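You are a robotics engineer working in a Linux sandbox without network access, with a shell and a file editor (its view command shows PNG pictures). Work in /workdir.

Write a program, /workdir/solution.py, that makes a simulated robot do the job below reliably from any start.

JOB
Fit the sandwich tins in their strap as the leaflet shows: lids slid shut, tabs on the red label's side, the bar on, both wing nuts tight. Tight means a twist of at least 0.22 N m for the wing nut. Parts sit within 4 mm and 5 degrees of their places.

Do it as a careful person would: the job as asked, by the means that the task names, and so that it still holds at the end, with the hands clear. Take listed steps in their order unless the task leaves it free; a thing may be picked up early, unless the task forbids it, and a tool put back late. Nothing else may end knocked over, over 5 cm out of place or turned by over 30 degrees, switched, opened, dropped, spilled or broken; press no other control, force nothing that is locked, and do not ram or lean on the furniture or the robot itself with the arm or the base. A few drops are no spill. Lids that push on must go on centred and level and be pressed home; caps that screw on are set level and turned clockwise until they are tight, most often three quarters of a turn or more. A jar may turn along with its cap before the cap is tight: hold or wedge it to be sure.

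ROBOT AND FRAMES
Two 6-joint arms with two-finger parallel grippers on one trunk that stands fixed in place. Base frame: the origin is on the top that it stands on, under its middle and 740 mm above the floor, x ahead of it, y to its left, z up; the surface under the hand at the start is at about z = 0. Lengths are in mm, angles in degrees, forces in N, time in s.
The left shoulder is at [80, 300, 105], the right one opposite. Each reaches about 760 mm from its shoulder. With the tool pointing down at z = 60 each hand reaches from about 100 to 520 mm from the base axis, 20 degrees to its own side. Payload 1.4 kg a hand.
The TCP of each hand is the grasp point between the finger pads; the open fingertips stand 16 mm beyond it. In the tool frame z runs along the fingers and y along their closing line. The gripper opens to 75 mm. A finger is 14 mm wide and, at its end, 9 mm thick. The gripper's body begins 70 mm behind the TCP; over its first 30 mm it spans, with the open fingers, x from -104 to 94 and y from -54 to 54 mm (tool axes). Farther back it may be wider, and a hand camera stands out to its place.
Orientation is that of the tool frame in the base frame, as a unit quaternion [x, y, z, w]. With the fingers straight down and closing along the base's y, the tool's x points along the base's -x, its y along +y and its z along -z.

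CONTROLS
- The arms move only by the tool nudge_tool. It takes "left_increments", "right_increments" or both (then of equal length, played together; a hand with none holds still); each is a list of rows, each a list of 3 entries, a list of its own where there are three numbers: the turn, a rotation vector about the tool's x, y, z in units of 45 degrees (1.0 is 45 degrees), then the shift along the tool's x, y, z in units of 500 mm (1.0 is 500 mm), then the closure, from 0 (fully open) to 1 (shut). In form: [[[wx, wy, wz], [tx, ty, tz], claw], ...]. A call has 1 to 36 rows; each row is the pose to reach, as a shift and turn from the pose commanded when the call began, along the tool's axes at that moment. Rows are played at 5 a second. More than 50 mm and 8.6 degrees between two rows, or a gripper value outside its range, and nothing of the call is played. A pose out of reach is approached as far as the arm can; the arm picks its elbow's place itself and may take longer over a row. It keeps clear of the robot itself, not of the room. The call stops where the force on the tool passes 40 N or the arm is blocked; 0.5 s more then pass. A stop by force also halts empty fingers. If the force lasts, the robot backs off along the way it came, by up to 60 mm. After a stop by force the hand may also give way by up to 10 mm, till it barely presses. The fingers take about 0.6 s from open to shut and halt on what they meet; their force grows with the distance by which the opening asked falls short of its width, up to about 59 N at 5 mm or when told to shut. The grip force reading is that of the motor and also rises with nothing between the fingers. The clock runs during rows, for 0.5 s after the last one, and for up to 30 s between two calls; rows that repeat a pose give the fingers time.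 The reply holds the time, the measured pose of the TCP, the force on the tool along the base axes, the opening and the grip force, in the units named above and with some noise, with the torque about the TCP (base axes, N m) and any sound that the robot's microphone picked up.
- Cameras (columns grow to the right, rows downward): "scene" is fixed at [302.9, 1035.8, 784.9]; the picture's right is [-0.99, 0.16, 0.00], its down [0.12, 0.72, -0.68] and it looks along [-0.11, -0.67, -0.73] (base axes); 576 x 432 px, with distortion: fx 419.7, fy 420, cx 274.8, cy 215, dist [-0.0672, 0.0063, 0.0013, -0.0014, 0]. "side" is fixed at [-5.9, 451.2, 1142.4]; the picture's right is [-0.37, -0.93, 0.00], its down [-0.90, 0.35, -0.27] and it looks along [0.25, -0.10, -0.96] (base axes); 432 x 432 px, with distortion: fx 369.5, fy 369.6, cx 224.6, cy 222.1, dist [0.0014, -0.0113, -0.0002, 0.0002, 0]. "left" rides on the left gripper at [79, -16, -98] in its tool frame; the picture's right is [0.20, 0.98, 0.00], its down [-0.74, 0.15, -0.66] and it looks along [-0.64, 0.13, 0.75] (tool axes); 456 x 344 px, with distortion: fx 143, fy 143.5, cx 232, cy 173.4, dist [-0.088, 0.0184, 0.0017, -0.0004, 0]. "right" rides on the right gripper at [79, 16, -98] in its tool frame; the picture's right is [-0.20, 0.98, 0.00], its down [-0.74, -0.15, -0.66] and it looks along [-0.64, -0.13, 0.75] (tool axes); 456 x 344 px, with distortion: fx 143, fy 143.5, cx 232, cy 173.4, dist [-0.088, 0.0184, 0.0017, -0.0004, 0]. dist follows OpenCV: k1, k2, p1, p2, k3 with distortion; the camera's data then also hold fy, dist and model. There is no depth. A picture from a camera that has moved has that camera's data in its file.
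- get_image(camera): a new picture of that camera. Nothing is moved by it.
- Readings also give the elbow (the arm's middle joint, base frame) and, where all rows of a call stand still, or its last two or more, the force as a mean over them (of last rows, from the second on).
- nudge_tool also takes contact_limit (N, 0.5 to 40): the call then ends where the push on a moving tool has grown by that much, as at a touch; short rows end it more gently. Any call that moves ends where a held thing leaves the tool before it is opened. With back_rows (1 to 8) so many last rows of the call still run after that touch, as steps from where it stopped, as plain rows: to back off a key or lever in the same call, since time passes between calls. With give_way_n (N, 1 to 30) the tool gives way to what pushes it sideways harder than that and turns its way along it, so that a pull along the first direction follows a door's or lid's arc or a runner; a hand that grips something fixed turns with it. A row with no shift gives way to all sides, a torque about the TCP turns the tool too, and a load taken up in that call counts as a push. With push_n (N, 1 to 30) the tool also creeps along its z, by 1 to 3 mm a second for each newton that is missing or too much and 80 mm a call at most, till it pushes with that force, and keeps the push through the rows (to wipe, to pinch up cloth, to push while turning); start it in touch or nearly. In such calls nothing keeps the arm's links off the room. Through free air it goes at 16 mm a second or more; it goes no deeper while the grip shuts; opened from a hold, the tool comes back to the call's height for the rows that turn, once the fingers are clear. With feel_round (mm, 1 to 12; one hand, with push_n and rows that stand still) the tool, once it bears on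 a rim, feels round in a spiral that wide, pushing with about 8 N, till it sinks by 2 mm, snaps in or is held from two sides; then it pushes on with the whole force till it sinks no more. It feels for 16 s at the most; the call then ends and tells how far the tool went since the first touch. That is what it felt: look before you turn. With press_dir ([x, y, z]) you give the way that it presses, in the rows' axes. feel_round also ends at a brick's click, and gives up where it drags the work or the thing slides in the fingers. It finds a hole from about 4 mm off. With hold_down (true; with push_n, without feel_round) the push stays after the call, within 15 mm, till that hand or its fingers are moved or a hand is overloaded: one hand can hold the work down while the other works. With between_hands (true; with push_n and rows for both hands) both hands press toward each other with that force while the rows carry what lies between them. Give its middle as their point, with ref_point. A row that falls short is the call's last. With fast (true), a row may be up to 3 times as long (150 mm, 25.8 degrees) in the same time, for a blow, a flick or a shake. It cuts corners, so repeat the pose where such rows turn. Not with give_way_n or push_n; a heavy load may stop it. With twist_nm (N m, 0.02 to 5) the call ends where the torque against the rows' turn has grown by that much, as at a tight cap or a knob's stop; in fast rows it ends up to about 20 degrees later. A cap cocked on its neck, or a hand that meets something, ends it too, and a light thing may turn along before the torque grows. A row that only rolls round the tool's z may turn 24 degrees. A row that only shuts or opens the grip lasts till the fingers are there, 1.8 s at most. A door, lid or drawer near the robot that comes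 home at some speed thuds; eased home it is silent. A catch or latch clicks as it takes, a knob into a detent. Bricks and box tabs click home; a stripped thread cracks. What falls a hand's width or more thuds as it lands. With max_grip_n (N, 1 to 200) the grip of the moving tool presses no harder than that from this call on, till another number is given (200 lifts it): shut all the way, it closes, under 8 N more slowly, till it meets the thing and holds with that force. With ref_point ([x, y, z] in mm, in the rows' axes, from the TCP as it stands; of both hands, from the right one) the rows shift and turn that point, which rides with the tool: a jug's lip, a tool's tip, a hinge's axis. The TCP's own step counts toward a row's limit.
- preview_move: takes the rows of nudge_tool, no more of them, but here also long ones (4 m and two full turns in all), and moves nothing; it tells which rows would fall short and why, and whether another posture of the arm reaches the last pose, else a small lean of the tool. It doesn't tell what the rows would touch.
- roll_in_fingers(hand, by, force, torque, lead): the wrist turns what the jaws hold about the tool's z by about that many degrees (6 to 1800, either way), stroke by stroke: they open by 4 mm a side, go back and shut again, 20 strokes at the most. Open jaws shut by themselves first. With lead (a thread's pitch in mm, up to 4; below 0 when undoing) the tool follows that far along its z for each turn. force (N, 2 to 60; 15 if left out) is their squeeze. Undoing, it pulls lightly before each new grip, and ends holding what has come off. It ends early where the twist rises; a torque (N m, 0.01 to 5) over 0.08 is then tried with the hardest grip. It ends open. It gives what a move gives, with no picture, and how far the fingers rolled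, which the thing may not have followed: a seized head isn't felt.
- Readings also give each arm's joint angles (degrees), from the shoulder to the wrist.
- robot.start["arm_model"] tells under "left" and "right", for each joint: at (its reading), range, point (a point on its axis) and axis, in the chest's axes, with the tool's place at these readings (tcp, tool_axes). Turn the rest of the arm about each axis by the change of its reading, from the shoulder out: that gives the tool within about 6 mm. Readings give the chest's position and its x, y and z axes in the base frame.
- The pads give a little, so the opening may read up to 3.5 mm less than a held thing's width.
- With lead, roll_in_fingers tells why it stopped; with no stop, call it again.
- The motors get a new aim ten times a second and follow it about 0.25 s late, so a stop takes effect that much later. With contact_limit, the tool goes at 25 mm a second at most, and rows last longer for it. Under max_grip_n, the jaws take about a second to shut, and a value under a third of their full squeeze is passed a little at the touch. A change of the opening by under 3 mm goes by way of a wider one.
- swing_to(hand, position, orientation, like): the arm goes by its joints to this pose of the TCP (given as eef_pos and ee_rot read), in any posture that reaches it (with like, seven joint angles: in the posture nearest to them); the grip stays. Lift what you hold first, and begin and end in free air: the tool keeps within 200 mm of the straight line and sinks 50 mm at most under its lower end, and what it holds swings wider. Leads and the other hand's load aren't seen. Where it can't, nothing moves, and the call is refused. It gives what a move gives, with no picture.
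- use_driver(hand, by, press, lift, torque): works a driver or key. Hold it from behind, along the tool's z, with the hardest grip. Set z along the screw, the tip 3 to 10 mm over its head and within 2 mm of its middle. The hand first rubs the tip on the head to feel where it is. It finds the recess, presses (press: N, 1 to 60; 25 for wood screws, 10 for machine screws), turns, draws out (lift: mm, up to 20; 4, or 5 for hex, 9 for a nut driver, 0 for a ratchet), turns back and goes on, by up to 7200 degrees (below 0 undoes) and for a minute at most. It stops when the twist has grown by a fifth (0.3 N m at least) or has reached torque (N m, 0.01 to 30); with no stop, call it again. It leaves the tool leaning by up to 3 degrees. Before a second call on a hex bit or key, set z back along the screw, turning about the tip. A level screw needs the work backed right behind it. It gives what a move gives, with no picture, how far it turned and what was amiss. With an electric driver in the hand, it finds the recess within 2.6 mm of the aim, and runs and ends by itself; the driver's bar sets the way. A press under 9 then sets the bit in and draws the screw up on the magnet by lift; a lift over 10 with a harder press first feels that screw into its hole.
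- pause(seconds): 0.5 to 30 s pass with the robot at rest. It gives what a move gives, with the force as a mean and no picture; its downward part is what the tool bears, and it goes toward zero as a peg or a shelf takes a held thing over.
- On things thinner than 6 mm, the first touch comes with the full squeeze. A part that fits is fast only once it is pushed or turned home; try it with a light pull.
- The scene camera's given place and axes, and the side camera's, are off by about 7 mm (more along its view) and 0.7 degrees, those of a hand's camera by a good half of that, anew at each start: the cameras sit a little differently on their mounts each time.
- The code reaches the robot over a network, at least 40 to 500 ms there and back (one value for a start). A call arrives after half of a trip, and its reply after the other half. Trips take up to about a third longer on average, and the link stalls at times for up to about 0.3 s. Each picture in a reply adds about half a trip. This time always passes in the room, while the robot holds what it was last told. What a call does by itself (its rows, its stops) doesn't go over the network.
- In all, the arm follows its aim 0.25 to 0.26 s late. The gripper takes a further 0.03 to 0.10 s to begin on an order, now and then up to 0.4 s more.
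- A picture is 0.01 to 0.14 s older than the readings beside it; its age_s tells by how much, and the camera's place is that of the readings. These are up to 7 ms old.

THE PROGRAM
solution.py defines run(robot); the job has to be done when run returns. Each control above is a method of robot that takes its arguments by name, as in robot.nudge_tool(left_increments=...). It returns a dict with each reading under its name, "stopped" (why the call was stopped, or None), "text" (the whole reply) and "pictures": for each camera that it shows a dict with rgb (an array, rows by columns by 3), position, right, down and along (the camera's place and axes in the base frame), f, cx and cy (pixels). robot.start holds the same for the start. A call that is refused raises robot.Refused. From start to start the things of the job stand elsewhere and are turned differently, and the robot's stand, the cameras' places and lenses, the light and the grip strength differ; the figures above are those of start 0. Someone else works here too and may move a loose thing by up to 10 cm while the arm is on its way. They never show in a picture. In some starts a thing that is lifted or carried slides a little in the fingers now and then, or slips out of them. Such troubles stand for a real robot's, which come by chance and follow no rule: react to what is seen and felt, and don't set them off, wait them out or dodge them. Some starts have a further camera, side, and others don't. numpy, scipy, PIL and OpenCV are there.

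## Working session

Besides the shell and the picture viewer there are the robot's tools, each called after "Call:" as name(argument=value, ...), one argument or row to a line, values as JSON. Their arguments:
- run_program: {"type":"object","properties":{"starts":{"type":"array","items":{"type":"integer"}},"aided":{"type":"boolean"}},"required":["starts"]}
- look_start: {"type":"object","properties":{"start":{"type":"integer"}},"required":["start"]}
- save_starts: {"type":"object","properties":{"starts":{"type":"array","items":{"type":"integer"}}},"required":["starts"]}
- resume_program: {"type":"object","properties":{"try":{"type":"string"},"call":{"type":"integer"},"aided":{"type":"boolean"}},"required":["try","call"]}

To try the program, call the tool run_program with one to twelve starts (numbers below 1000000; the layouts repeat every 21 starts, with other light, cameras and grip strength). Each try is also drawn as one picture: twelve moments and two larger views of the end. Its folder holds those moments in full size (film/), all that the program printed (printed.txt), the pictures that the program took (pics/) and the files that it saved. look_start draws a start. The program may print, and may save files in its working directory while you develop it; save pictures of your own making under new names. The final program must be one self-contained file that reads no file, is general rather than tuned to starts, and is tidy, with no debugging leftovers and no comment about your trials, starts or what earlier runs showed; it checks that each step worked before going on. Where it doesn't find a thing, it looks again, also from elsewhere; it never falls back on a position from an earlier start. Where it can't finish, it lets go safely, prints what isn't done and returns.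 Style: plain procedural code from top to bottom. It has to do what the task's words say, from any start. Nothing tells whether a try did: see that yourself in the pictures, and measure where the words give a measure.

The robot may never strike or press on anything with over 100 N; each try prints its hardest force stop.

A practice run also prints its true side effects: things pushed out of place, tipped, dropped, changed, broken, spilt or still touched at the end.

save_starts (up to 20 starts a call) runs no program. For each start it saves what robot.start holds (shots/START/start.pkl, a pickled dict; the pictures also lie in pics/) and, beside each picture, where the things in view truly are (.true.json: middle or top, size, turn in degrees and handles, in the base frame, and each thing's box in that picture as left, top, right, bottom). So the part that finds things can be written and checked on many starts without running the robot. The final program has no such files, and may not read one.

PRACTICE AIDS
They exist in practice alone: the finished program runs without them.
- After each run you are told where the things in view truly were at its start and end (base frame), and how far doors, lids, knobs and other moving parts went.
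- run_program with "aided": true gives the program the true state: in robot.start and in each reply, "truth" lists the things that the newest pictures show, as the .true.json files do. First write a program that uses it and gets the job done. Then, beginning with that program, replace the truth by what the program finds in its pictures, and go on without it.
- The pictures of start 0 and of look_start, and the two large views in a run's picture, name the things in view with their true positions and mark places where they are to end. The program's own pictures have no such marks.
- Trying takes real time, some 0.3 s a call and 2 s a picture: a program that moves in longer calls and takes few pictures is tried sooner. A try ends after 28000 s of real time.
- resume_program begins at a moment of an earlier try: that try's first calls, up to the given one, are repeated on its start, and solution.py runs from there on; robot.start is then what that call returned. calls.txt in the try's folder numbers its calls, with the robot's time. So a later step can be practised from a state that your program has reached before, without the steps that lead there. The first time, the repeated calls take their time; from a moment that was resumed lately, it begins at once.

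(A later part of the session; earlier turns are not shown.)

View /workdir/view/a.png

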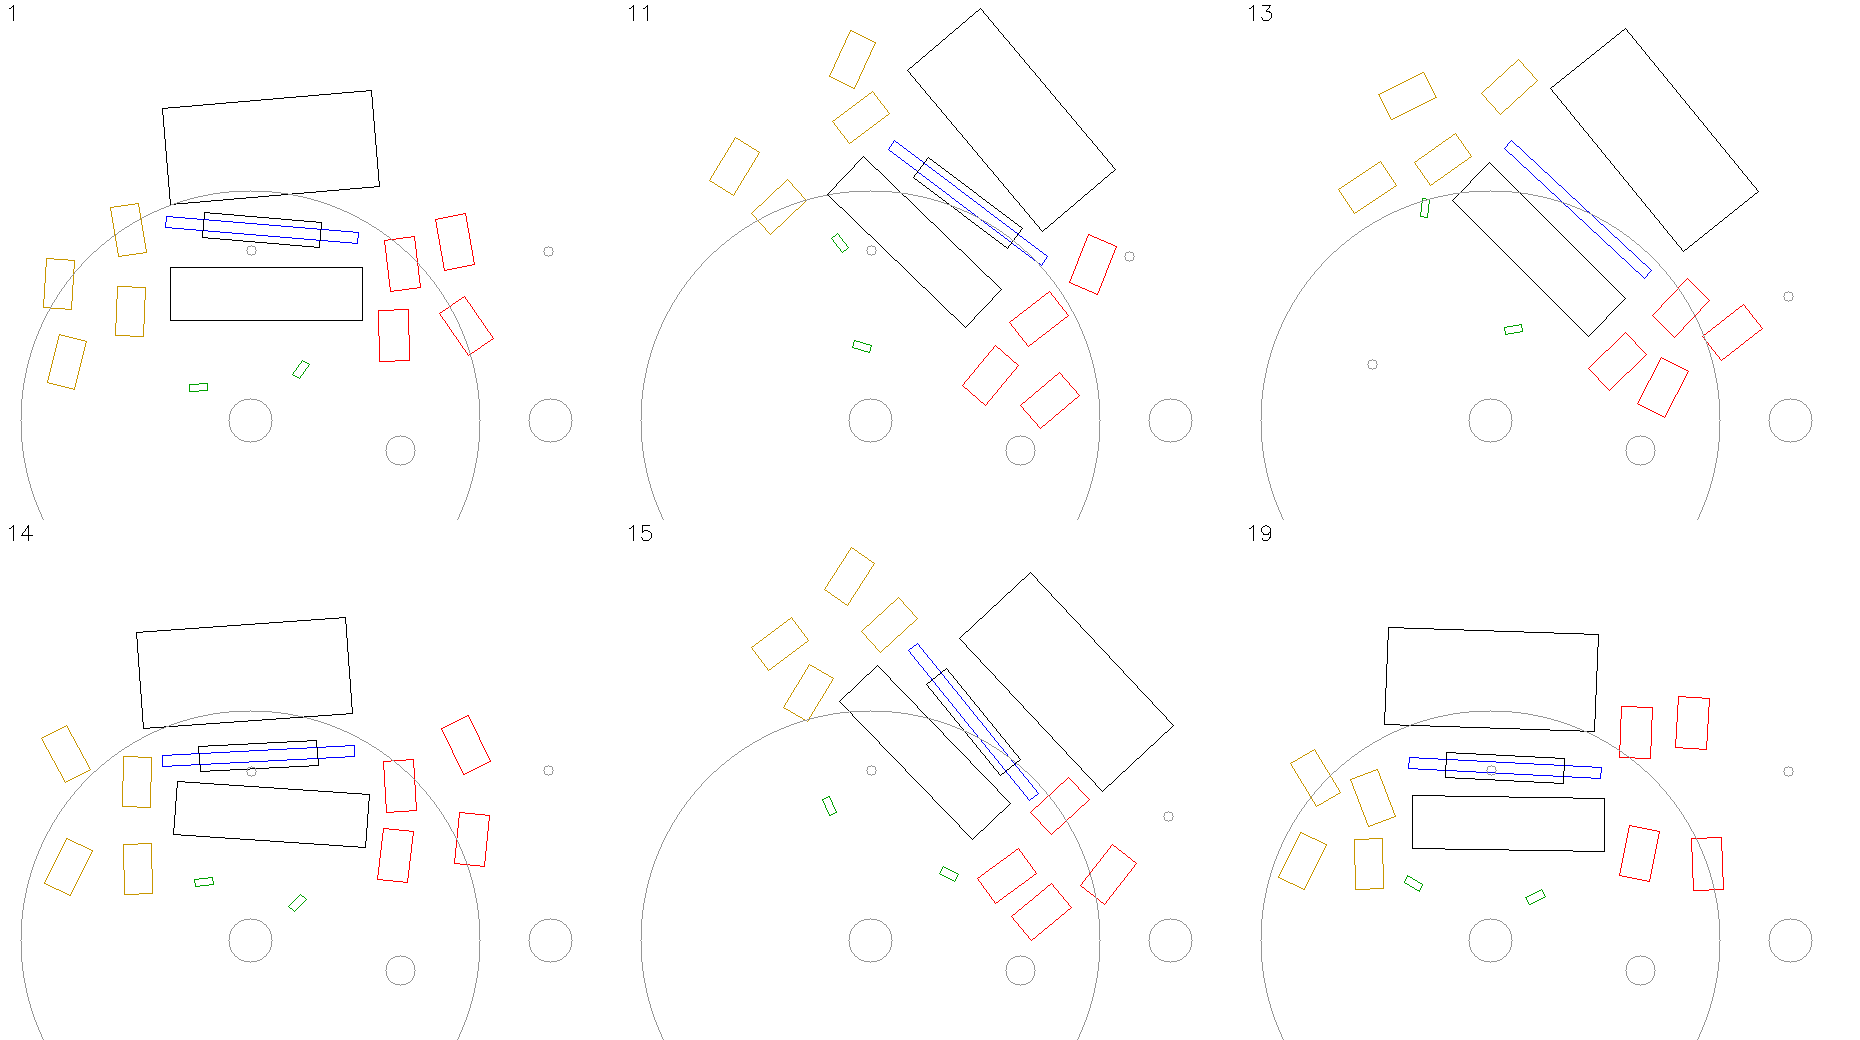

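View /workdir/view/b.png

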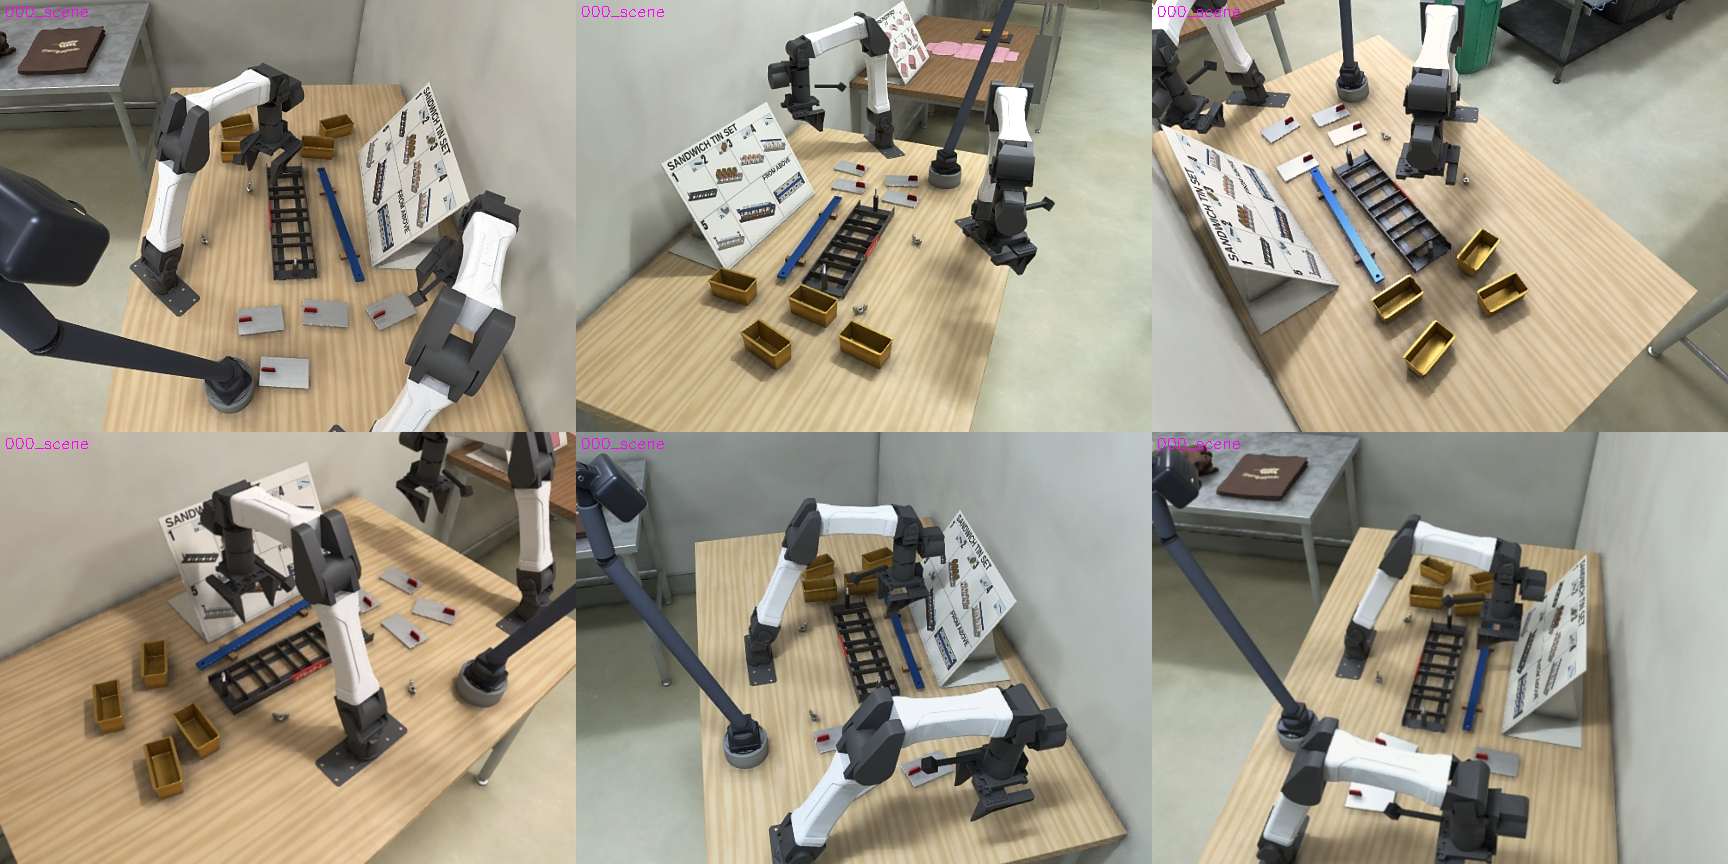

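```bash
cd /workdir; ls; ls dev; wc -l dev/*.py; cat dev/xlib.py
```

```text
dev
pics
runs
shots
solution.py
start0
view
bar.txt
cal.py
crop.py
kin.py
lay.py
lid.txt
m1.py
m10.py
m11.py
m2.py
m3.py
m4.py
m5.py
m6.py
m7.py
m8.py
m9.py
meas.py
models0.py
mont.py
nut.txt
poses.pkl
sd.pkl
strap.txt
tin.txt
views.pkl
vis0.py
x1.py
x2.py
x3.py
x4.py
x5.py
xlib.py
   38 dev/cal.py
   15 dev/crop.py
   29 dev/kin.py
    7 dev/lay.py
    8 dev/m1.py
   20 dev/m10.py
   14 dev/m11.py
   20 dev/m2.py
   11 dev/m3.py
   24 dev/m4.py
   30 dev/m5.py
   20 dev/m6.py
   11 dev/m7.py
   16 dev/m8.py
   40 dev/m9.py
   59 dev/meas.py
   63 dev/models0.py
   14 dev/mont.py
  113 dev/vis0.py
   23 dev/x1.py
   44 dev/x2.py
   44 dev/x3.py
   27 dev/x4.py
   30 dev/x5.py
   89 dev/xlib.py
  809 total
import numpy as np, pickle, cv2, time
from scipy.spatial.transform import Rotation as Rot, Slerp
DOWN=np.diag([-1.,1,-1])
G={}
LOG=[]
def rz(a): return Rot.from_euler('z',a,degrees=True).as_matrix()
def ry(a): return Rot.from_euler('y',a,degrees=True).as_matrix()
def rx(a): return Rot.from_euler('x',a,degrees=True).as_matrix()
def ori(yaw,tilt=0,roll=0): return rz(yaw)@ry(-tilt)@DOWN@rz(roll)
def pose(h,r=None):
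    r=r or G['r']; return np.array(r[h+'_eef_pos'],float),Rot.from_quat(r[h+'_ee_rot']).as_matrix()
def init(robot):
    G['robot']=robot; G['r']=robot.start
    for h in('left','right'): G[h]=list(pose(h))+[0.0]
    keep('start',robot.start)
def keep(tag,r):
    LOG.append((tag,dict(r),{h:[np.copy(x) for x in G[h]] for h in('left','right')}))
def dump():
    pickle.dump(LOG,open('log.pkl','wb'))
def move(h,p=None,R=None,grip=None,step=25,ang=6,hold=0,tag='move',**kw):
    p0,R0,g0=G[h]
    p=p0 if p is None else np.array(p,float); R=R0 if R is None else R; g=g0 if grip is None else grip
    rv=Rot.from_matrix(R0.T@R).as_rotvec(); d=R0.T@(p-p0)
    n=int(max(1,np.ceil(np.linalg.norm(d)/step),np.ceil(np.degrees(np.linalg.norm(rv))/ang)))
    if n+hold>36:
        move(h,(p0+p)/2,R0@Rot.from_rotvec(rv/2).as_matrix(),grip,step,ang,0,tag,**kw)
        return move(h,p,R,grip,step,ang,hold,tag,**kw)
    rows=[[list(np.degrees(rv)*k/n/45),list(d*k/n/500),float(g)] for k in list(range(1,n+1))+[n]*hold]
    r=G['robot'].nudge_tool(**{h+'_increments':rows},**kw)
    G['r']=r; G[h]=[p,R,g]
    pm,Rm=pose(h)
    print(tag,h,'cmd',p.round(1),'err',(pm-p).round(1),np.degrees(Rot.from_matrix(Rm@R.T).as_rotvec()).round(1),'F',r[h+'_wrist_force'],'T',r[h+'_wrist_torque'],'w',r[h+'_grip_width'],r[h+'_grasp_force'],'t',r['clock'],'stop',r['stopped'],list(r['pictures']))
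    keep(tag,r)
    return r
def snap(c,tag='pic'):
    r=G['robot'].get_image(camera=c)
    keep(tag,r); return r
LIM=np.array([[-148,173],[-88,118],[2,175],[-88,88],[2,178],[-118,118]],float)
def ik(h,p,R):
    """joint angles as read (6) or None"""
    s=1 if h=='left' else -1
    W=np.asarray(p,float)-166.3*R[:,2]-44.0*R[:,0]-np.array([60,300*s,105.])
    az=np.degrees(np.arctan2(W[1],W[0])); Q=rz(-az)@R
    z=Q[:,2]; side=np.degrees(np.arcsin(np.clip(z[1],-1,1))); pitch=np.degrees(np.arctan2(z[0],z[2]))%360
    r=np.hypot(W[0],W[1])-20-74.0*np.sin(np.radians(pitch)); hgt=W[2]-74.0*np.cos(np.radians(pitch))
    a,b=264.,252.25; d=np.hypot(r,hgt)
    if d>a+b: return None
    e=np.degrees(np.arccos(np.clip((d*d-a*a-b*b)/(2*a*b),-1,1)))
    q2=np.degrees(np.arctan2(r,hgt))-np.degrees(np.arctan2(b*np.sin(np.radians(e)),a+b*np.cos(np.radians(e))))
    q4=e+13.76; q5=pitch-q2-q4
    Z=(ry(pitch)@rx(-side)).T@Q
    roll=np.degrees(np.arctan2(Z[1,0],Z[0,0]))
    return np.array([-s*az,q2,q4,q5,90+s*side,-s*roll])
def margin(h,p,R):
    q=ik(h,p,R)
    if q is None: return -99
    return min(np.min(np.minimum(q-LIM[:,0],LIM[:,1]-q)),q[2]-14)
def sync(h):
    G[h][0],G[h][1]=pose(h)
def touch(h,depth,lim=4):
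    p=G[h][0]
    r=move(h,p-[0,0,depth],step=2,contact_limit=lim,tag='touch'); print(r['text'].split('\n')[0], r['stopped'])
    if r['stopped']: sync(h)
    return r
def fk(h,q):
    s=1 if h=='left' else -1
    A=rz(-s*q[0]); p=np.array([60,300*s,105.])+A@[20,0,0]
    p=p+A@ry(q[1])@[0,0,264.]+A@ry(q[1]+q[2]-13.76)@[0,0,252.25]
    B=A@ry(q[1]+q[2]+q[3]); p=p+B@[0,0,74.]
    R=B@rx(-s*(q[4]-90))@rz(-s*q[5])
    return p+R@[44.,0,166.3],R
def go(h,p,R,grip=None,tag='go',**kw):
    p0,R0,g0=G[h]; g=g0 if grip is None else grip
    qa,qb=ik(h,p0,R0),ik(h,np.array(p,float),R)
    n=1
    while True:
        P=[fk(h,qa+(qb-qa)*k/n) for k in range(n+1)]
        if all(np.linalg.norm(a[0]-b[0])<35 and np.degrees(Rot.from_matrix(a[1].T@b[1]).magnitude())<7.5 for a,b in zip(P,P[1:])): break
        n+=1
    for k in range(0,n,36):
        p0,R0,_=G[h]; part=P[k+1:k+37]
        rows=[[list(np.degrees(Rot.from_matrix(R0.T@b).as_rotvec())/45),list(R0.T@(a-p0)/500),float(g)] for a,b in part]
        r=G['robot'].nudge_tool(**{h+'_increments':rows},**kw)
        G['r']=r; G[h]=[part[-1][0],part[-1][1],g]
    pm,Rm=pose(h)
    notes=[l for l in r['text'].split('\n') if not any(l.startswith(k) for k in ('clock','left_','right_','chest','left joints','right joints'))]
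    print(tag,np.round(p),'dq',(qb-qa).round(0),'qerr',(ik(h,pm,Rm)-qb).round(2),notes)
    keep(tag,r)
    return r
```

```bash
cd /workdir; cat dev/vis0.py dev/meas.py dev/models0.py
```

```text
import numpy as np, cv2, pickle
from scipy.spatial import ConvexHull
from scipy.spatial.transform import Rotation as Rot
def rz(a): return Rot.from_euler('z',a,degrees=True).as_matrix()
def frame(p,R=np.eye(3)):
    T=np.eye(4); T[:3,:3]=R; T[:3,3]=p; return T
def inv(T): return frame(-T[:3,:3].T@T[:3,3],T[:3,:3].T)
def app(T,P): return P@T[:3,:3].T+T[:3,3]
def twist(v): return frame(v[:3],Rot.from_rotvec(np.radians(v[3:])).as_matrix())
def untwist(T): return np.r_[T[:3,3],np.degrees(Rot.from_matrix(T[:3,:3]).as_rotvec())]
def camera_of(pic): return frame(pic['position'],Rot.from_matrix(np.array([pic['right'],pic['down'],pic['along']]).T).as_matrix())
def solid(points,paint,use=True):
    P=np.array(points,float); hull=ConvexHull(P); eq=hull.equations; edges=[]
    for f,(tri,near) in enumerate(zip(hull.simplices,hull.neighbors)):
        for k,g in enumerate(near):
            if g>f and eq[f,:3]@eq[g,:3]<.99999:
                a,b=np.delete(tri,k); edges.append(np.r_[a,b,eq[f,:3],eq[g,:3]])
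    _,i=np.unique(eq.round(5),axis=0,return_index=True)
    E=np.array(edges); mid=P.mean(0)
    return dict(P=P,planes=eq[i],ends=E[:,:2].astype(int),n0=E[:,2:5],n1=E[:,5:8],paint=paint,use=use,mid=mid,rad=np.linalg.norm(P-mid,axis=1).max())
def boxp(x0,x1,y0,y1,z0,z1): return [(x,y,z) for x in(x0,x1) for y in(y0,y1) for z in(z0,z1)]
def cylp(x,y,rings,n=16): return [(x+r*np.cos(a),y+r*np.sin(a),z) for r,z in rings for a in np.arange(n)*2*np.pi/n]
def project(pic,Q):
    k1,k2,p1,p2,_=pic['dist']; z=np.maximum(Q[...,2],1e-3); x,y=Q[...,0]/z,Q[...,1]/z; r=x*x+y*y; g=1+k1*r+k2*r*r
    return np.stack([pic['f']*(x*g+2*p1*x*y+p2*(r+2*x*x))+pic['cx'],pic['fy']*(y*g+p1*(r+2*y*y)+2*p2*x*y)+pic['cy']],-1)
def rays(pic,uv):
    K=np.array([[pic['f'],0,pic['cx']],[0,pic['fy'],pic['cy']],[0,0,1.]])
    xy=cv2.undistortPointsIter(np.array(uv,float).reshape(-1,1,2),K,np.array(pic['dist'],float),None,None,(3,40,1e-6))[:,0]
    return np.c_[xy,np.ones(len(xy))]
def cast(scene,D):
    """scene: list of (solids, T camera<-thing); D: rays with z=1"""
    depth=np.full(len(D),1e4); paint=np.zeros(len(D),int); normal=np.zeros((len(D),3)); U=D/np.linalg.norm(D,axis=1)[:,None]
    for solids,T in scene:
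        R=T[:3,:3]; o=-R.T@T[:3,3]
        for s in solids:
            c=R@s['mid']+T[:3,3]; h=c@c-s['rad']**2
            i=np.flatnonzero(U@c>np.sqrt(h)) if h>0 else np.arange(len(D))
            if not len(i): continue
            N=s['planes'][:,:3]; den=D[i]@(R@N.T); t=-(N@o+s['planes'][:,3])/np.where(np.abs(den)<1e-12,1e-12,den)
            tin=np.where(den<0,t,-1e9); k=tin.argmax(1); a=tin.max(1); b=np.where(den>=0,t,1e9).min(1)
            hit=(a<b)&(a>0)&(a<depth[i]); j=i[hit]
            depth[j]=a[hit]; paint[j]=s['paint']; normal[j]=N[k[hit]]@R.T
    return depth,paint,normal
def samples(pic,scene,which,gap=3.):
    H,W=pic['rgb'].shape[:2]; out=[]
    for w in which:
        solids,T=scene[w]; o=-T[:3,:3].T@T[:3,3]
        for si,s in enumerate(solids):
            if not s['use']: continue
            A,B=s['P'][s['ends'][:,0]],s['P'][s['ends'][:,1]]
            f0,f1=((o-A)*s['n0']).sum(1)>0,((o-A)*s['n1']).sum(1)>0
            keep=(f0!=f1)|(f0&f1&((s['n0']*s['n1']).sum(1)<.6))
            for e in np.flatnonzero(keep):
                t=np.linspace(0,1,25); Q=app(T,A[e]+t[:,None]*(B[e]-A[e])); uv=np.clip(project(pic,Q),-5,[W+5,H+5])
                L=np.r_[0,np.cumsum(np.linalg.norm(np.diff(uv,axis=0),axis=1)*(Q[1:,2]>5)+1e-6)]
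                n=int(L[-1]/gap+.6)
                if n:
                    t=np.interp((np.arange(n)+.5)/n*L[-1],L,t); X=A[e]+t[:,None]*(B[e]-A[e]); d=(B[e]-A[e])/np.linalg.norm(B[e]-A[e])
                    out.append(np.c_[X,app(T,X),np.tile(T[:3,:3]@d,(n,1)),np.tile([w,si,*s['ends'][e]],(n,1)),t])
    if not out: return None
    S=np.vstack(out); uv=project(pic,S[:,3:6])
    ok=(S[:,5]>5)&(uv[:,0]>3)&(uv[:,0]<W-4)&(uv[:,1]>3)&(uv[:,1]<H-4); S,uv=S[ok],uv[ok]
    if not len(S): return None
    Q=S[:,3:6]; tan=project(pic,Q+.01*S[:,6:9])-uv; tan/=np.linalg.norm(tan,axis=1)[:,None]+1e-12; nor=np.c_[-tan[:,1],tan[:,0]]
    offs=np.array([-2.5,-.15,.15,2.5]); n=len(S)
    depth,paint,normal=cast(scene,rays(pic,(uv[:,None]+offs[:,None]*nor[:,None]).reshape(-1,2)))
    depth,paint,normal=depth.reshape(n,4),paint.reshape(n,4),normal.reshape(n,4,3)
    near=depth[:,1:3].min(1); seen=np.abs(near-Q[:,2])<.6+.008*Q[:,2]
    def differ(a,b): return (paint[:,a]!=paint[:,b])|((paint[:,a]>0)&((normal[:,a]*normal[:,b]).sum(1)<.6))
    ok=seen&differ(1,2)
    return {k:v[ok] for k,v in dict(X=S[:,:3],Q=Q,uv=uv,nor=nor,thing=S[:,9].astype(int),sid=S[:,10].astype(int),ends=S[:,11:13].astype(int),t=S[:,13],paint=paint,alone=~differ(0,1)&~differ(2,3)).items()}
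def prep(pic):
    im=cv2.cvtColor(np.asarray(pic['rgb'],np.float32)/255,cv2.COLOR_RGB2YCrCb)*np.float32([255,400,400])
    pic['ycc']=cv2.GaussianBlur(im,(0,0),.5)
POLAR=np.zeros((8,8,3))
for a,b,w in [(1,0,(1,.5,-.5)),(7,0,(1,.5,-.5)),(0,2,(-.3,1,0)),(1,2,(0,1,0)),(4,2,(-.3,1,0)),(0,3,(-.4,.3,-1)),(1,3,(0,.5,-1)),(4,3,(-.3,.5,-1)),(4,0,(0,.6,-1)),(0,5,(-.5,-1,1)),(1,5,(0,-1,1)),(4,5,(-.5,-1,1)),(3,5,(0,-1,1)),(1,4,(1,0,0))]:
    POLAR[a,b]=w; POLAR[b,a]=-np.array(w)
def peaks(pic,S,reach,K=3):
    s=np.arange(-reach-1,reach+1.01,.5); tan=np.c_[S['nor'][:,1],-S['nor'][:,0]]; prof=0
    for a in(-1,0,1):
        P=(S['uv'][:,None]+s[:,None]*S['nor'][:,None]+a*tan[:,None]).astype(np.float32)
        prof=prof+cv2.remap(pic['ycc'],P[...,0],P[...,1],cv2.INTER_CUBIC,borderMode=cv2.BORDER_REPLICATE)/3
    dv=prof[:,2:]-prof[:,:-2]; g=np.linalg.norm(dv,axis=2); s=s[2:-2]
    want=POLAR[S['paint'][:,1],S['paint'][:,2]]; g=g*np.where(np.einsum('nsk,nk->ns',dv,want)>=0,1,.1)
    a,b,c=g[:,:-2],g[:,1:-1],g[:,2:]
    strength=np.where((b>a)&(b>=c),b,0); pos=s+.25*(a-c)/np.minimum(a-2*b+c,-1e-6)
    k=np.argsort(-strength,1)[:,:K]
    return np.take_along_axis(pos,k,1),np.take_along_axis(strength,k,1)
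def dres(pic,S):
    Q=S['Q']; return np.stack([((project(pic,Q+.01*e)-S['uv'])*S['nor']).sum(1)/.01 for e in np.eye(3)],1)
def draw(pic,S,off=None,sc=3,name=None,box=None):
    im=cv2.resize(np.ascontiguousarray(pic['rgb'][...,::-1]),None,fx=sc,fy=sc,interpolation=cv2.INTER_CUBIC)
    if S is not None:
      for i,u in enumerate(S['uv']):
        col=(0,255,0) if off is None or abs(off[i])<.7 else (0,0,255)
        if S['paint'][i,1]==S['paint'][i,2]: col=(255,200,0) if col[1] else (255,0,255)
        cv2.circle(im,tuple(int(x*16) for x in (u+.5)*sc-.5),14,col,-1,cv2.LINE_AA,4)
    if box: im=im[box[1]*sc:box[3]*sc,box[0]*sc:box[2]*sc]
    im=np.ascontiguousarray(im[::-1,::-1])
    if name: cv2.putText(im,str(name),(4,16),0,.5,(255,0,255),1)
    return im
def mont(ims,cols,out):
    h=max(i.shape[0] for i in ims); w=max(i.shape[1] for i in ims)
    ims=[cv2.copyMakeBorder(i,0,h-i.shape[0],0,w-i.shape[1],0) for i in ims]
    while len(ims)%cols: ims.append(np.zeros_like(ims[0]))
    cv2.imwrite('/workdir/view/'+out+'.png',np.vstack([np.hstack(ims[r:r+cols]) for r in range(0,len(ims),cols)]))
def loadlog(run,cam='left'):
    L=pickle.load(open('/workdir/runs/%s/log.pkl'%run,'rb')); out=[]; last=None
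    for tag,r,cmd in L:
        if 'left_eef_pos' in r: last=r
        if cam in r.get('pictures',{}):
            p=dict(r['pictures'][cam]); p.update(tag=tag,read=last,cmd=cmd,truth=r.get('truth')); prep(p); out.append(p)
    return out
from models0 import *
def handmask(V,grow=3):
    A=np.array([v['rgb'].astype(np.float32).max(2) for v in V]); m=(np.percentile(A,80,axis=0)<125)
    n,lab=cv2.connectedComponents(m.astype(np.uint8)); m=lab==lab[335,225]
    m=cv2.morphologyEx(m.astype(np.uint8),cv2.MORPH_CLOSE,np.ones((9,9),np.uint8))
    cs,_=cv2.findContours(m,cv2.RETR_EXTERNAL,cv2.CHAIN_APPROX_NONE); cv2.drawContours(m,cs,-1,1,-1)
    return cv2.dilate(m,np.ones((2*grow+1,2*grow+1),np.uint8))>0
def measure(v,M,T,reach,extra=[]):
    S=samples(v,[(M,T)]+extra,[0])
    if S is None: return None
    u=S['uv'].round().astype(int); ok=~v['mask'][u[:,1],u[:,0]]
    S={k:x[ok] for k,x in S.items()}
    if not ok.any(): return None
    S['pos'],S['str']=peaks(v,S,reach); G=dres(v,S)@T[:3,:3]
    S['J']=np.c_[G,np.radians(np.cross(S['X'],G))]
    S['w']=np.where(S['paint'][:,1]!=S['paint'][:,2],1,.25)*np.where(S['alone'],1,.4)
    return S
def soft(S,pred,sig):
    e=S['pos']-pred[:,None]; l=np.minimum(S['str']/12,1)**2*np.sqrt(S['str']/(S['str'].max(1,keepdims=True)+1e-6))*np.exp(-.5*(e/sig)**2); tot=l.sum(1)
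    return (l*e).sum(1)/(tot+1e-9),S['w']*tot/(tot+.15)
def fitpose(v,M,T,stages=((12,(7,5,3.5,2.5)),(6,(2.5,1.8,1.2)),(3,(1,.7))),prior=(8,8,8,3,3,3)):
    tot=np.zeros(6)
    for reach,sigs in stages:
        S=measure(v,M,T,reach); x=np.zeros(6)
        if S is None: return T,None
        for sig in sigs:
            for it in range(4):
                e,w=soft(S,S['J']@x,sig); w=w/sig**2/4; Pi=1/np.array(prior,float)**2
                x+=np.linalg.solve((S['J'].T*w)@S['J']+np.diag(Pi),S['J'].T@(w*e)-Pi*(x+tot))
        T=T@twist(x); tot+=x
    S['e'],w=soft(S,S['J']@x,.7); S['fit']=w.sum()/S['w'].sum(); S['e'][w<.3*S['w']]=9
    return T,S
def fitdims(V,pts,d,free,sigs=(2,1.5,1,1,.7,.7),prior=3.):
    d=dict(d); d0=dict(d)
    for sig in sigs:
        P0=pts(d); M=build(P0); dP=[[(np.array(b[0],float)-np.array(a[0],float))/.01 for a,b in zip(P0,pts({**d,k:d[k]+.01}))] for k in free]
        SS=[]
        for v in V:
            S=measure(v,M,v['T'],4)
            if S is None: continue
            Jd=np.zeros((len(S['t']),len(free)))
            for si in np.unique(S['sid']):
                i=S['sid']==si; t=S['t'][i,None]
                for k in range(len(free)): Jd[i,k]=((dP[k][si][S['ends'][i,0]]*(1-t)+dP[k][si][S['ends'][i,1]]*t)*S['J'][i,:3]).sum(1)
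            S['Jd']=Jd; S['x']=np.zeros(6); SS.append((v,S))
        y=np.zeros(len(free))
        for it in range(5):
            H=np.eye(len(free))/prior**2; b=-(y+[d[k]-d0[k] for k in free])/prior**2; keep=[]
            for v,S in SS:
                e,w=soft(S,S['J']@S['x']+S['Jd']@y,sig); w=w/sig**2/4
                A=np.linalg.inv((S['J'].T*w)@S['J']+np.eye(6)*.1); B=(S['J'].T*w)@S['Jd']; a=S['J'].T@(w*e)
                H=H+(S['Jd'].T*w)@S['Jd']-B.T@A@B; b=b+S['Jd'].T@(w*e)-B.T@A@a; keep.append((A,B,a))
            dy=np.linalg.solve(H,b); y+=dy
            for (v,S),(A,B,a) in zip(SS,keep): S['x']+=A@(a-B@dy)
        for v,S in SS: v['T']=v['T']@twist(S['x'])
        for k,x in zip(free,y): d[k]+=x
    sd=np.sqrt(np.diag(np.linalg.inv(H)))
    print(', '.join('%s=%.2f(%.2f)'%(k,d[k],s) for k,s in zip(free,sd)))
    return d
from vis0 import *
DARK,RED,BRASS,GREY,BLUE,STEEL,HAND=1,2,3,4,5,6,7
SD=dict(wi=51,wo=53,wh=22,L=192,pitch=78,pin=25.5,pout=27.5,dh=18,s0=20,s1=42,sh=2,e0=166,e1=192,eh=2,py=180,pr=7,ph=53,sr=3,lw=40,lo=53.5,lh=22.5)
def strap_pts(d):
    g=d.get; o=[]
    for s in(-1,1):
        o+=[(boxp(s*d['wi'],s*d['wo'],-d['L'],d['L'],0,d['wh']),DARK),(boxp(s*d['s0'],s*d['s1'],-d['e1'],d['e1'],0,d['sh']),DARK),
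            (boxp(-d['wi'],d['wi'],s*d['e0'],s*d['e1'],0,d['eh']),DARK),(cylp(0,s*d['py'],[(d['pr'],0),(d['pr'],d['ph'])]),DARK),
            (cylp(0,s*d['py'],[(d['sr'],50),(d['sr'],75),(2,77)]),STEEL)]
        for k in(-1.5,-.5,.5,1.5): o.append((boxp(-d['wi'],d['wi'],k*d['pitch']+s*d['pin'],k*d['pitch']+s*d['pout'],0,d['dh']),DARK))
    o.append((boxp(-d['lo'],-d['wi']+.2,-d['lw'],d['lw'],1,d['lh']),RED))
    return o
def build(pts): return [solid(*p) for p in pts]
SD=dict(wi=49.8,wo=52.5,wh=22.3,L=192,pitch=82.5,pin=24.6,pout=26.2,dh=17.2,s0=21.7,s1=38.1,sh=1.2,e0=168.6,e1=192.4,eh=4.2,py=180,pr=6.9,ph=52,sr=2.7,lw=40,lo=53.1,lh=22.6)
TD=dict(tl=50,tw=25,bl=48,bw=23,h=48,c=1.5,lw=28,lz=45.5,ll=49.5,lt=44,le=27)
def ring(l,w,c,z): return [(a*(l-u),b*(w-v),z) for a in(-1,1) for b in(-1,1) for u,v in((0,c*2),(c*.6,c*.6),(c*2,0))]
def tin_pts(d):
    o=[(ring(d['bl']-1,d['bw']-1,d['c'],0)+ring(d['bl'],d['bw'],d['c'],1.5)+ring(d['tl'],d['tw'],d['c'],d['h']),BRASS)]
    for s in(-1,1):
        o.append(([(a*x,s*y,z) for a in(-1,1) for x,y,zz in((d['ll'],23,d['lz']),(d['ll'],d['le'],d['lz']),(d['lt'],d['lw'],d['lz'])) for z in(zz,d['h'])],BRASS))
    return o
LD=dict(l=51.5,w=30.5,z0=6,z1=8,c0=-49,c1=42,ci=28.7,fi=26,fz=1.5,t0=-43,t1=-13,tw=2,th=25,tc=2,sw=20,sz=2)
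def lid_pts(d):
    o=[(boxp(-d['l'],d['l'],-d['w'],d['w'],d['z0'],d['z1']),GREY),
       (boxp(d['t0'],d['t1'],-d['tw'],d['tw'],d['z1']-1,d['th']-d['tc'])+boxp(d['t0']+d['tc'],d['t1']-d['tc'],-d['tw'],d['tw'],d['th'],d['th'])[::2],RED),
       (boxp(-d['l'],-d['l']+1.5,-d['sw'],d['sw'],d['sz'],d['z0']+1),GREY)]
    for s in(-1,1): o+=[(boxp(d['c0'],d['c1'],s*d['ci'],s*d['w'],0,d['z0']+1),GREY),(boxp(d['c0'],d['c1'],s*d['fi'],s*d['w'],0,d['fz']),GREY)]
    return o
BD=dict(l=192,w=11,h=8)
def bar_pts(d): return [(boxp(-d['w'],d['w'],-d['l'],d['l'],0,d['h']),BLUE)]
ND=dict(r=7.5,r1=7,hh=8,t=1.5,a0=5,az=2,b=17.5,bz=12,c=17.5,cz=18,e=14.5,h=21,f=10,fz=19,g=5,gz=8)
def nut_pts(d):
    o=[(cylp(0,0,[(d['r'],0),(d['r1'],d['hh'])]),STEEL)]
    for s in(-1,1): o.append(([(x,s*y,z) for x in(-d['t'],d['t']) for y,z in((d['a0'],d['az']),(d['b'],d['bz']),(d['c'],d['cz']),(d['e'],d['h']),(d['f'],d['fz']),(d['g'],d['gz']))],STEEL))
    return o
LD=dict(l=50,w=30.5,z0=5.2,z1=7.3,c1=40,ci=28.75,fi=25.1,fz=1.7,t0=-47,t1=-19,tw=2,th=25,tc=3,sw=20,sx=-53,sz=7.3)
def lid_pts(d):
    o=[(boxp(-d['l'],d['l'],-d['w'],d['w'],d['z0'],d['z1']),GREY),
       (boxp(d['t0'],d['t1'],-d['tw'],d['tw'],d['z1']-1,d['th']-d['tc'])+boxp(d['t0']+d['tc'],d['t1']-d['tc'],-d['tw'],d['tw'],d['th'],d['th'])[::2],RED),
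       (boxp(d['sx'],-d['l'],-d['sw'],d['sw'],0,d['sz']),GREY)]
    for s in(-1,1): o+=[(boxp(-d['l'],d['c1'],s*d['fi'],s*d['w'],0,d['z0']+1),GREY)]
    return o
TD=dict(tl=50,tw=24.5,bl=48.3,bw=22.3,h=48,c=1.4,lw=28,lz=45.5,ll=50,lt=43,le=26)
SD.update(wz=1.5,ez=1.5,dz=1.5,sl=192,sh=1.5,li=49.6,lz=3)
def strap_pts(d):
    o=[]
    for s in(-1,1):
        o+=[(boxp(s*d['wi'],s*d['wo'],-d['L'],d['L'],d['wz'],d['wh']),DARK),(boxp(s*d['s0'],s*d['s1'],-d['sl'],d['sl'],0,d['sh']),DARK),
            (boxp(-d['wi'],d['wi'],s*d['e0'],s*d['e1'],d['ez'],d['eh']),DARK),(cylp(0,s*d['py'],[(d['pr'],3),(d['pr'],d['ph'])]),DARK),
            (cylp(0,s*d['py'],[(d['sr'],50),(d['sr'],75),(1.7,77)]),STEEL)]
        for k in(-1.5,-.5,.5,1.5): o.append((boxp(-d['wi'],d['wi'],k*d['pitch']+s*d['pin'],k*d['pitch']+s*d['pout'],d['dz'],d['dh']),DARK))
    o.append((boxp(-d['lo'],-d['li'],-d['lw'],d['lw'],d['lz'],d['lh']),RED))
    return o
SD.update(wi=49.9,wo=52.7,wh=22.7,L=192,pitch=82,pin=24,pout=26.6,dh=19.9,s0=21.7,s1=38.3,sh=2,e0=168.1,e1=192,eh=6,pr=6.9,ph=52.4,sr=2.6,lw=45,lo=53.8,lh=23.4,wz=0,ez=2,dz=2,sl=192,li=49.6,lz=2.5)
GD=dict(xa=6.5,xb=-6.5,t0=1.5,zk=-11,t1=6,xk=-26,zk2=-52,t2=23.5,i2=3,xk2=-58,zk3=-61,t3=23.5,i3=3.5,xa3=6.5,zp=-67,i1=0.,t4=24)
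def hand_pts(d,width):
    o=[]
    for s in(-1,1):
        def ringf(x0,x1,y0,y1,z): return [(x,s*(width/2+y),z) for x in(x0,x1) for y in(y0,y1)]
        knee=ringf(d['xa'],d['xk'],d['i1'],d['t1'],d['zk'])
        o+=[(ringf(d['xa'],d['xb'],0,d['t0'],16)+knee,HAND),(knee+ringf(d['xa3'],d['xk2'],d['i2'],d['t2'],d['zk2'])+ringf(d['xa3'],d['xk2'],d['i3'],d['t3'],d['zk3']),HAND)]
    o+=[(boxp(-45,d['xa3'],width/2-34,width/2+d['t4'],d['zp'],d['zk3']),HAND),(boxp(-100,-50,-width/2-26,-width/2+34,-67,-60),HAND,False),(boxp(-100,6,-46,46,-160,-67),HAND,False)]
    return o
```

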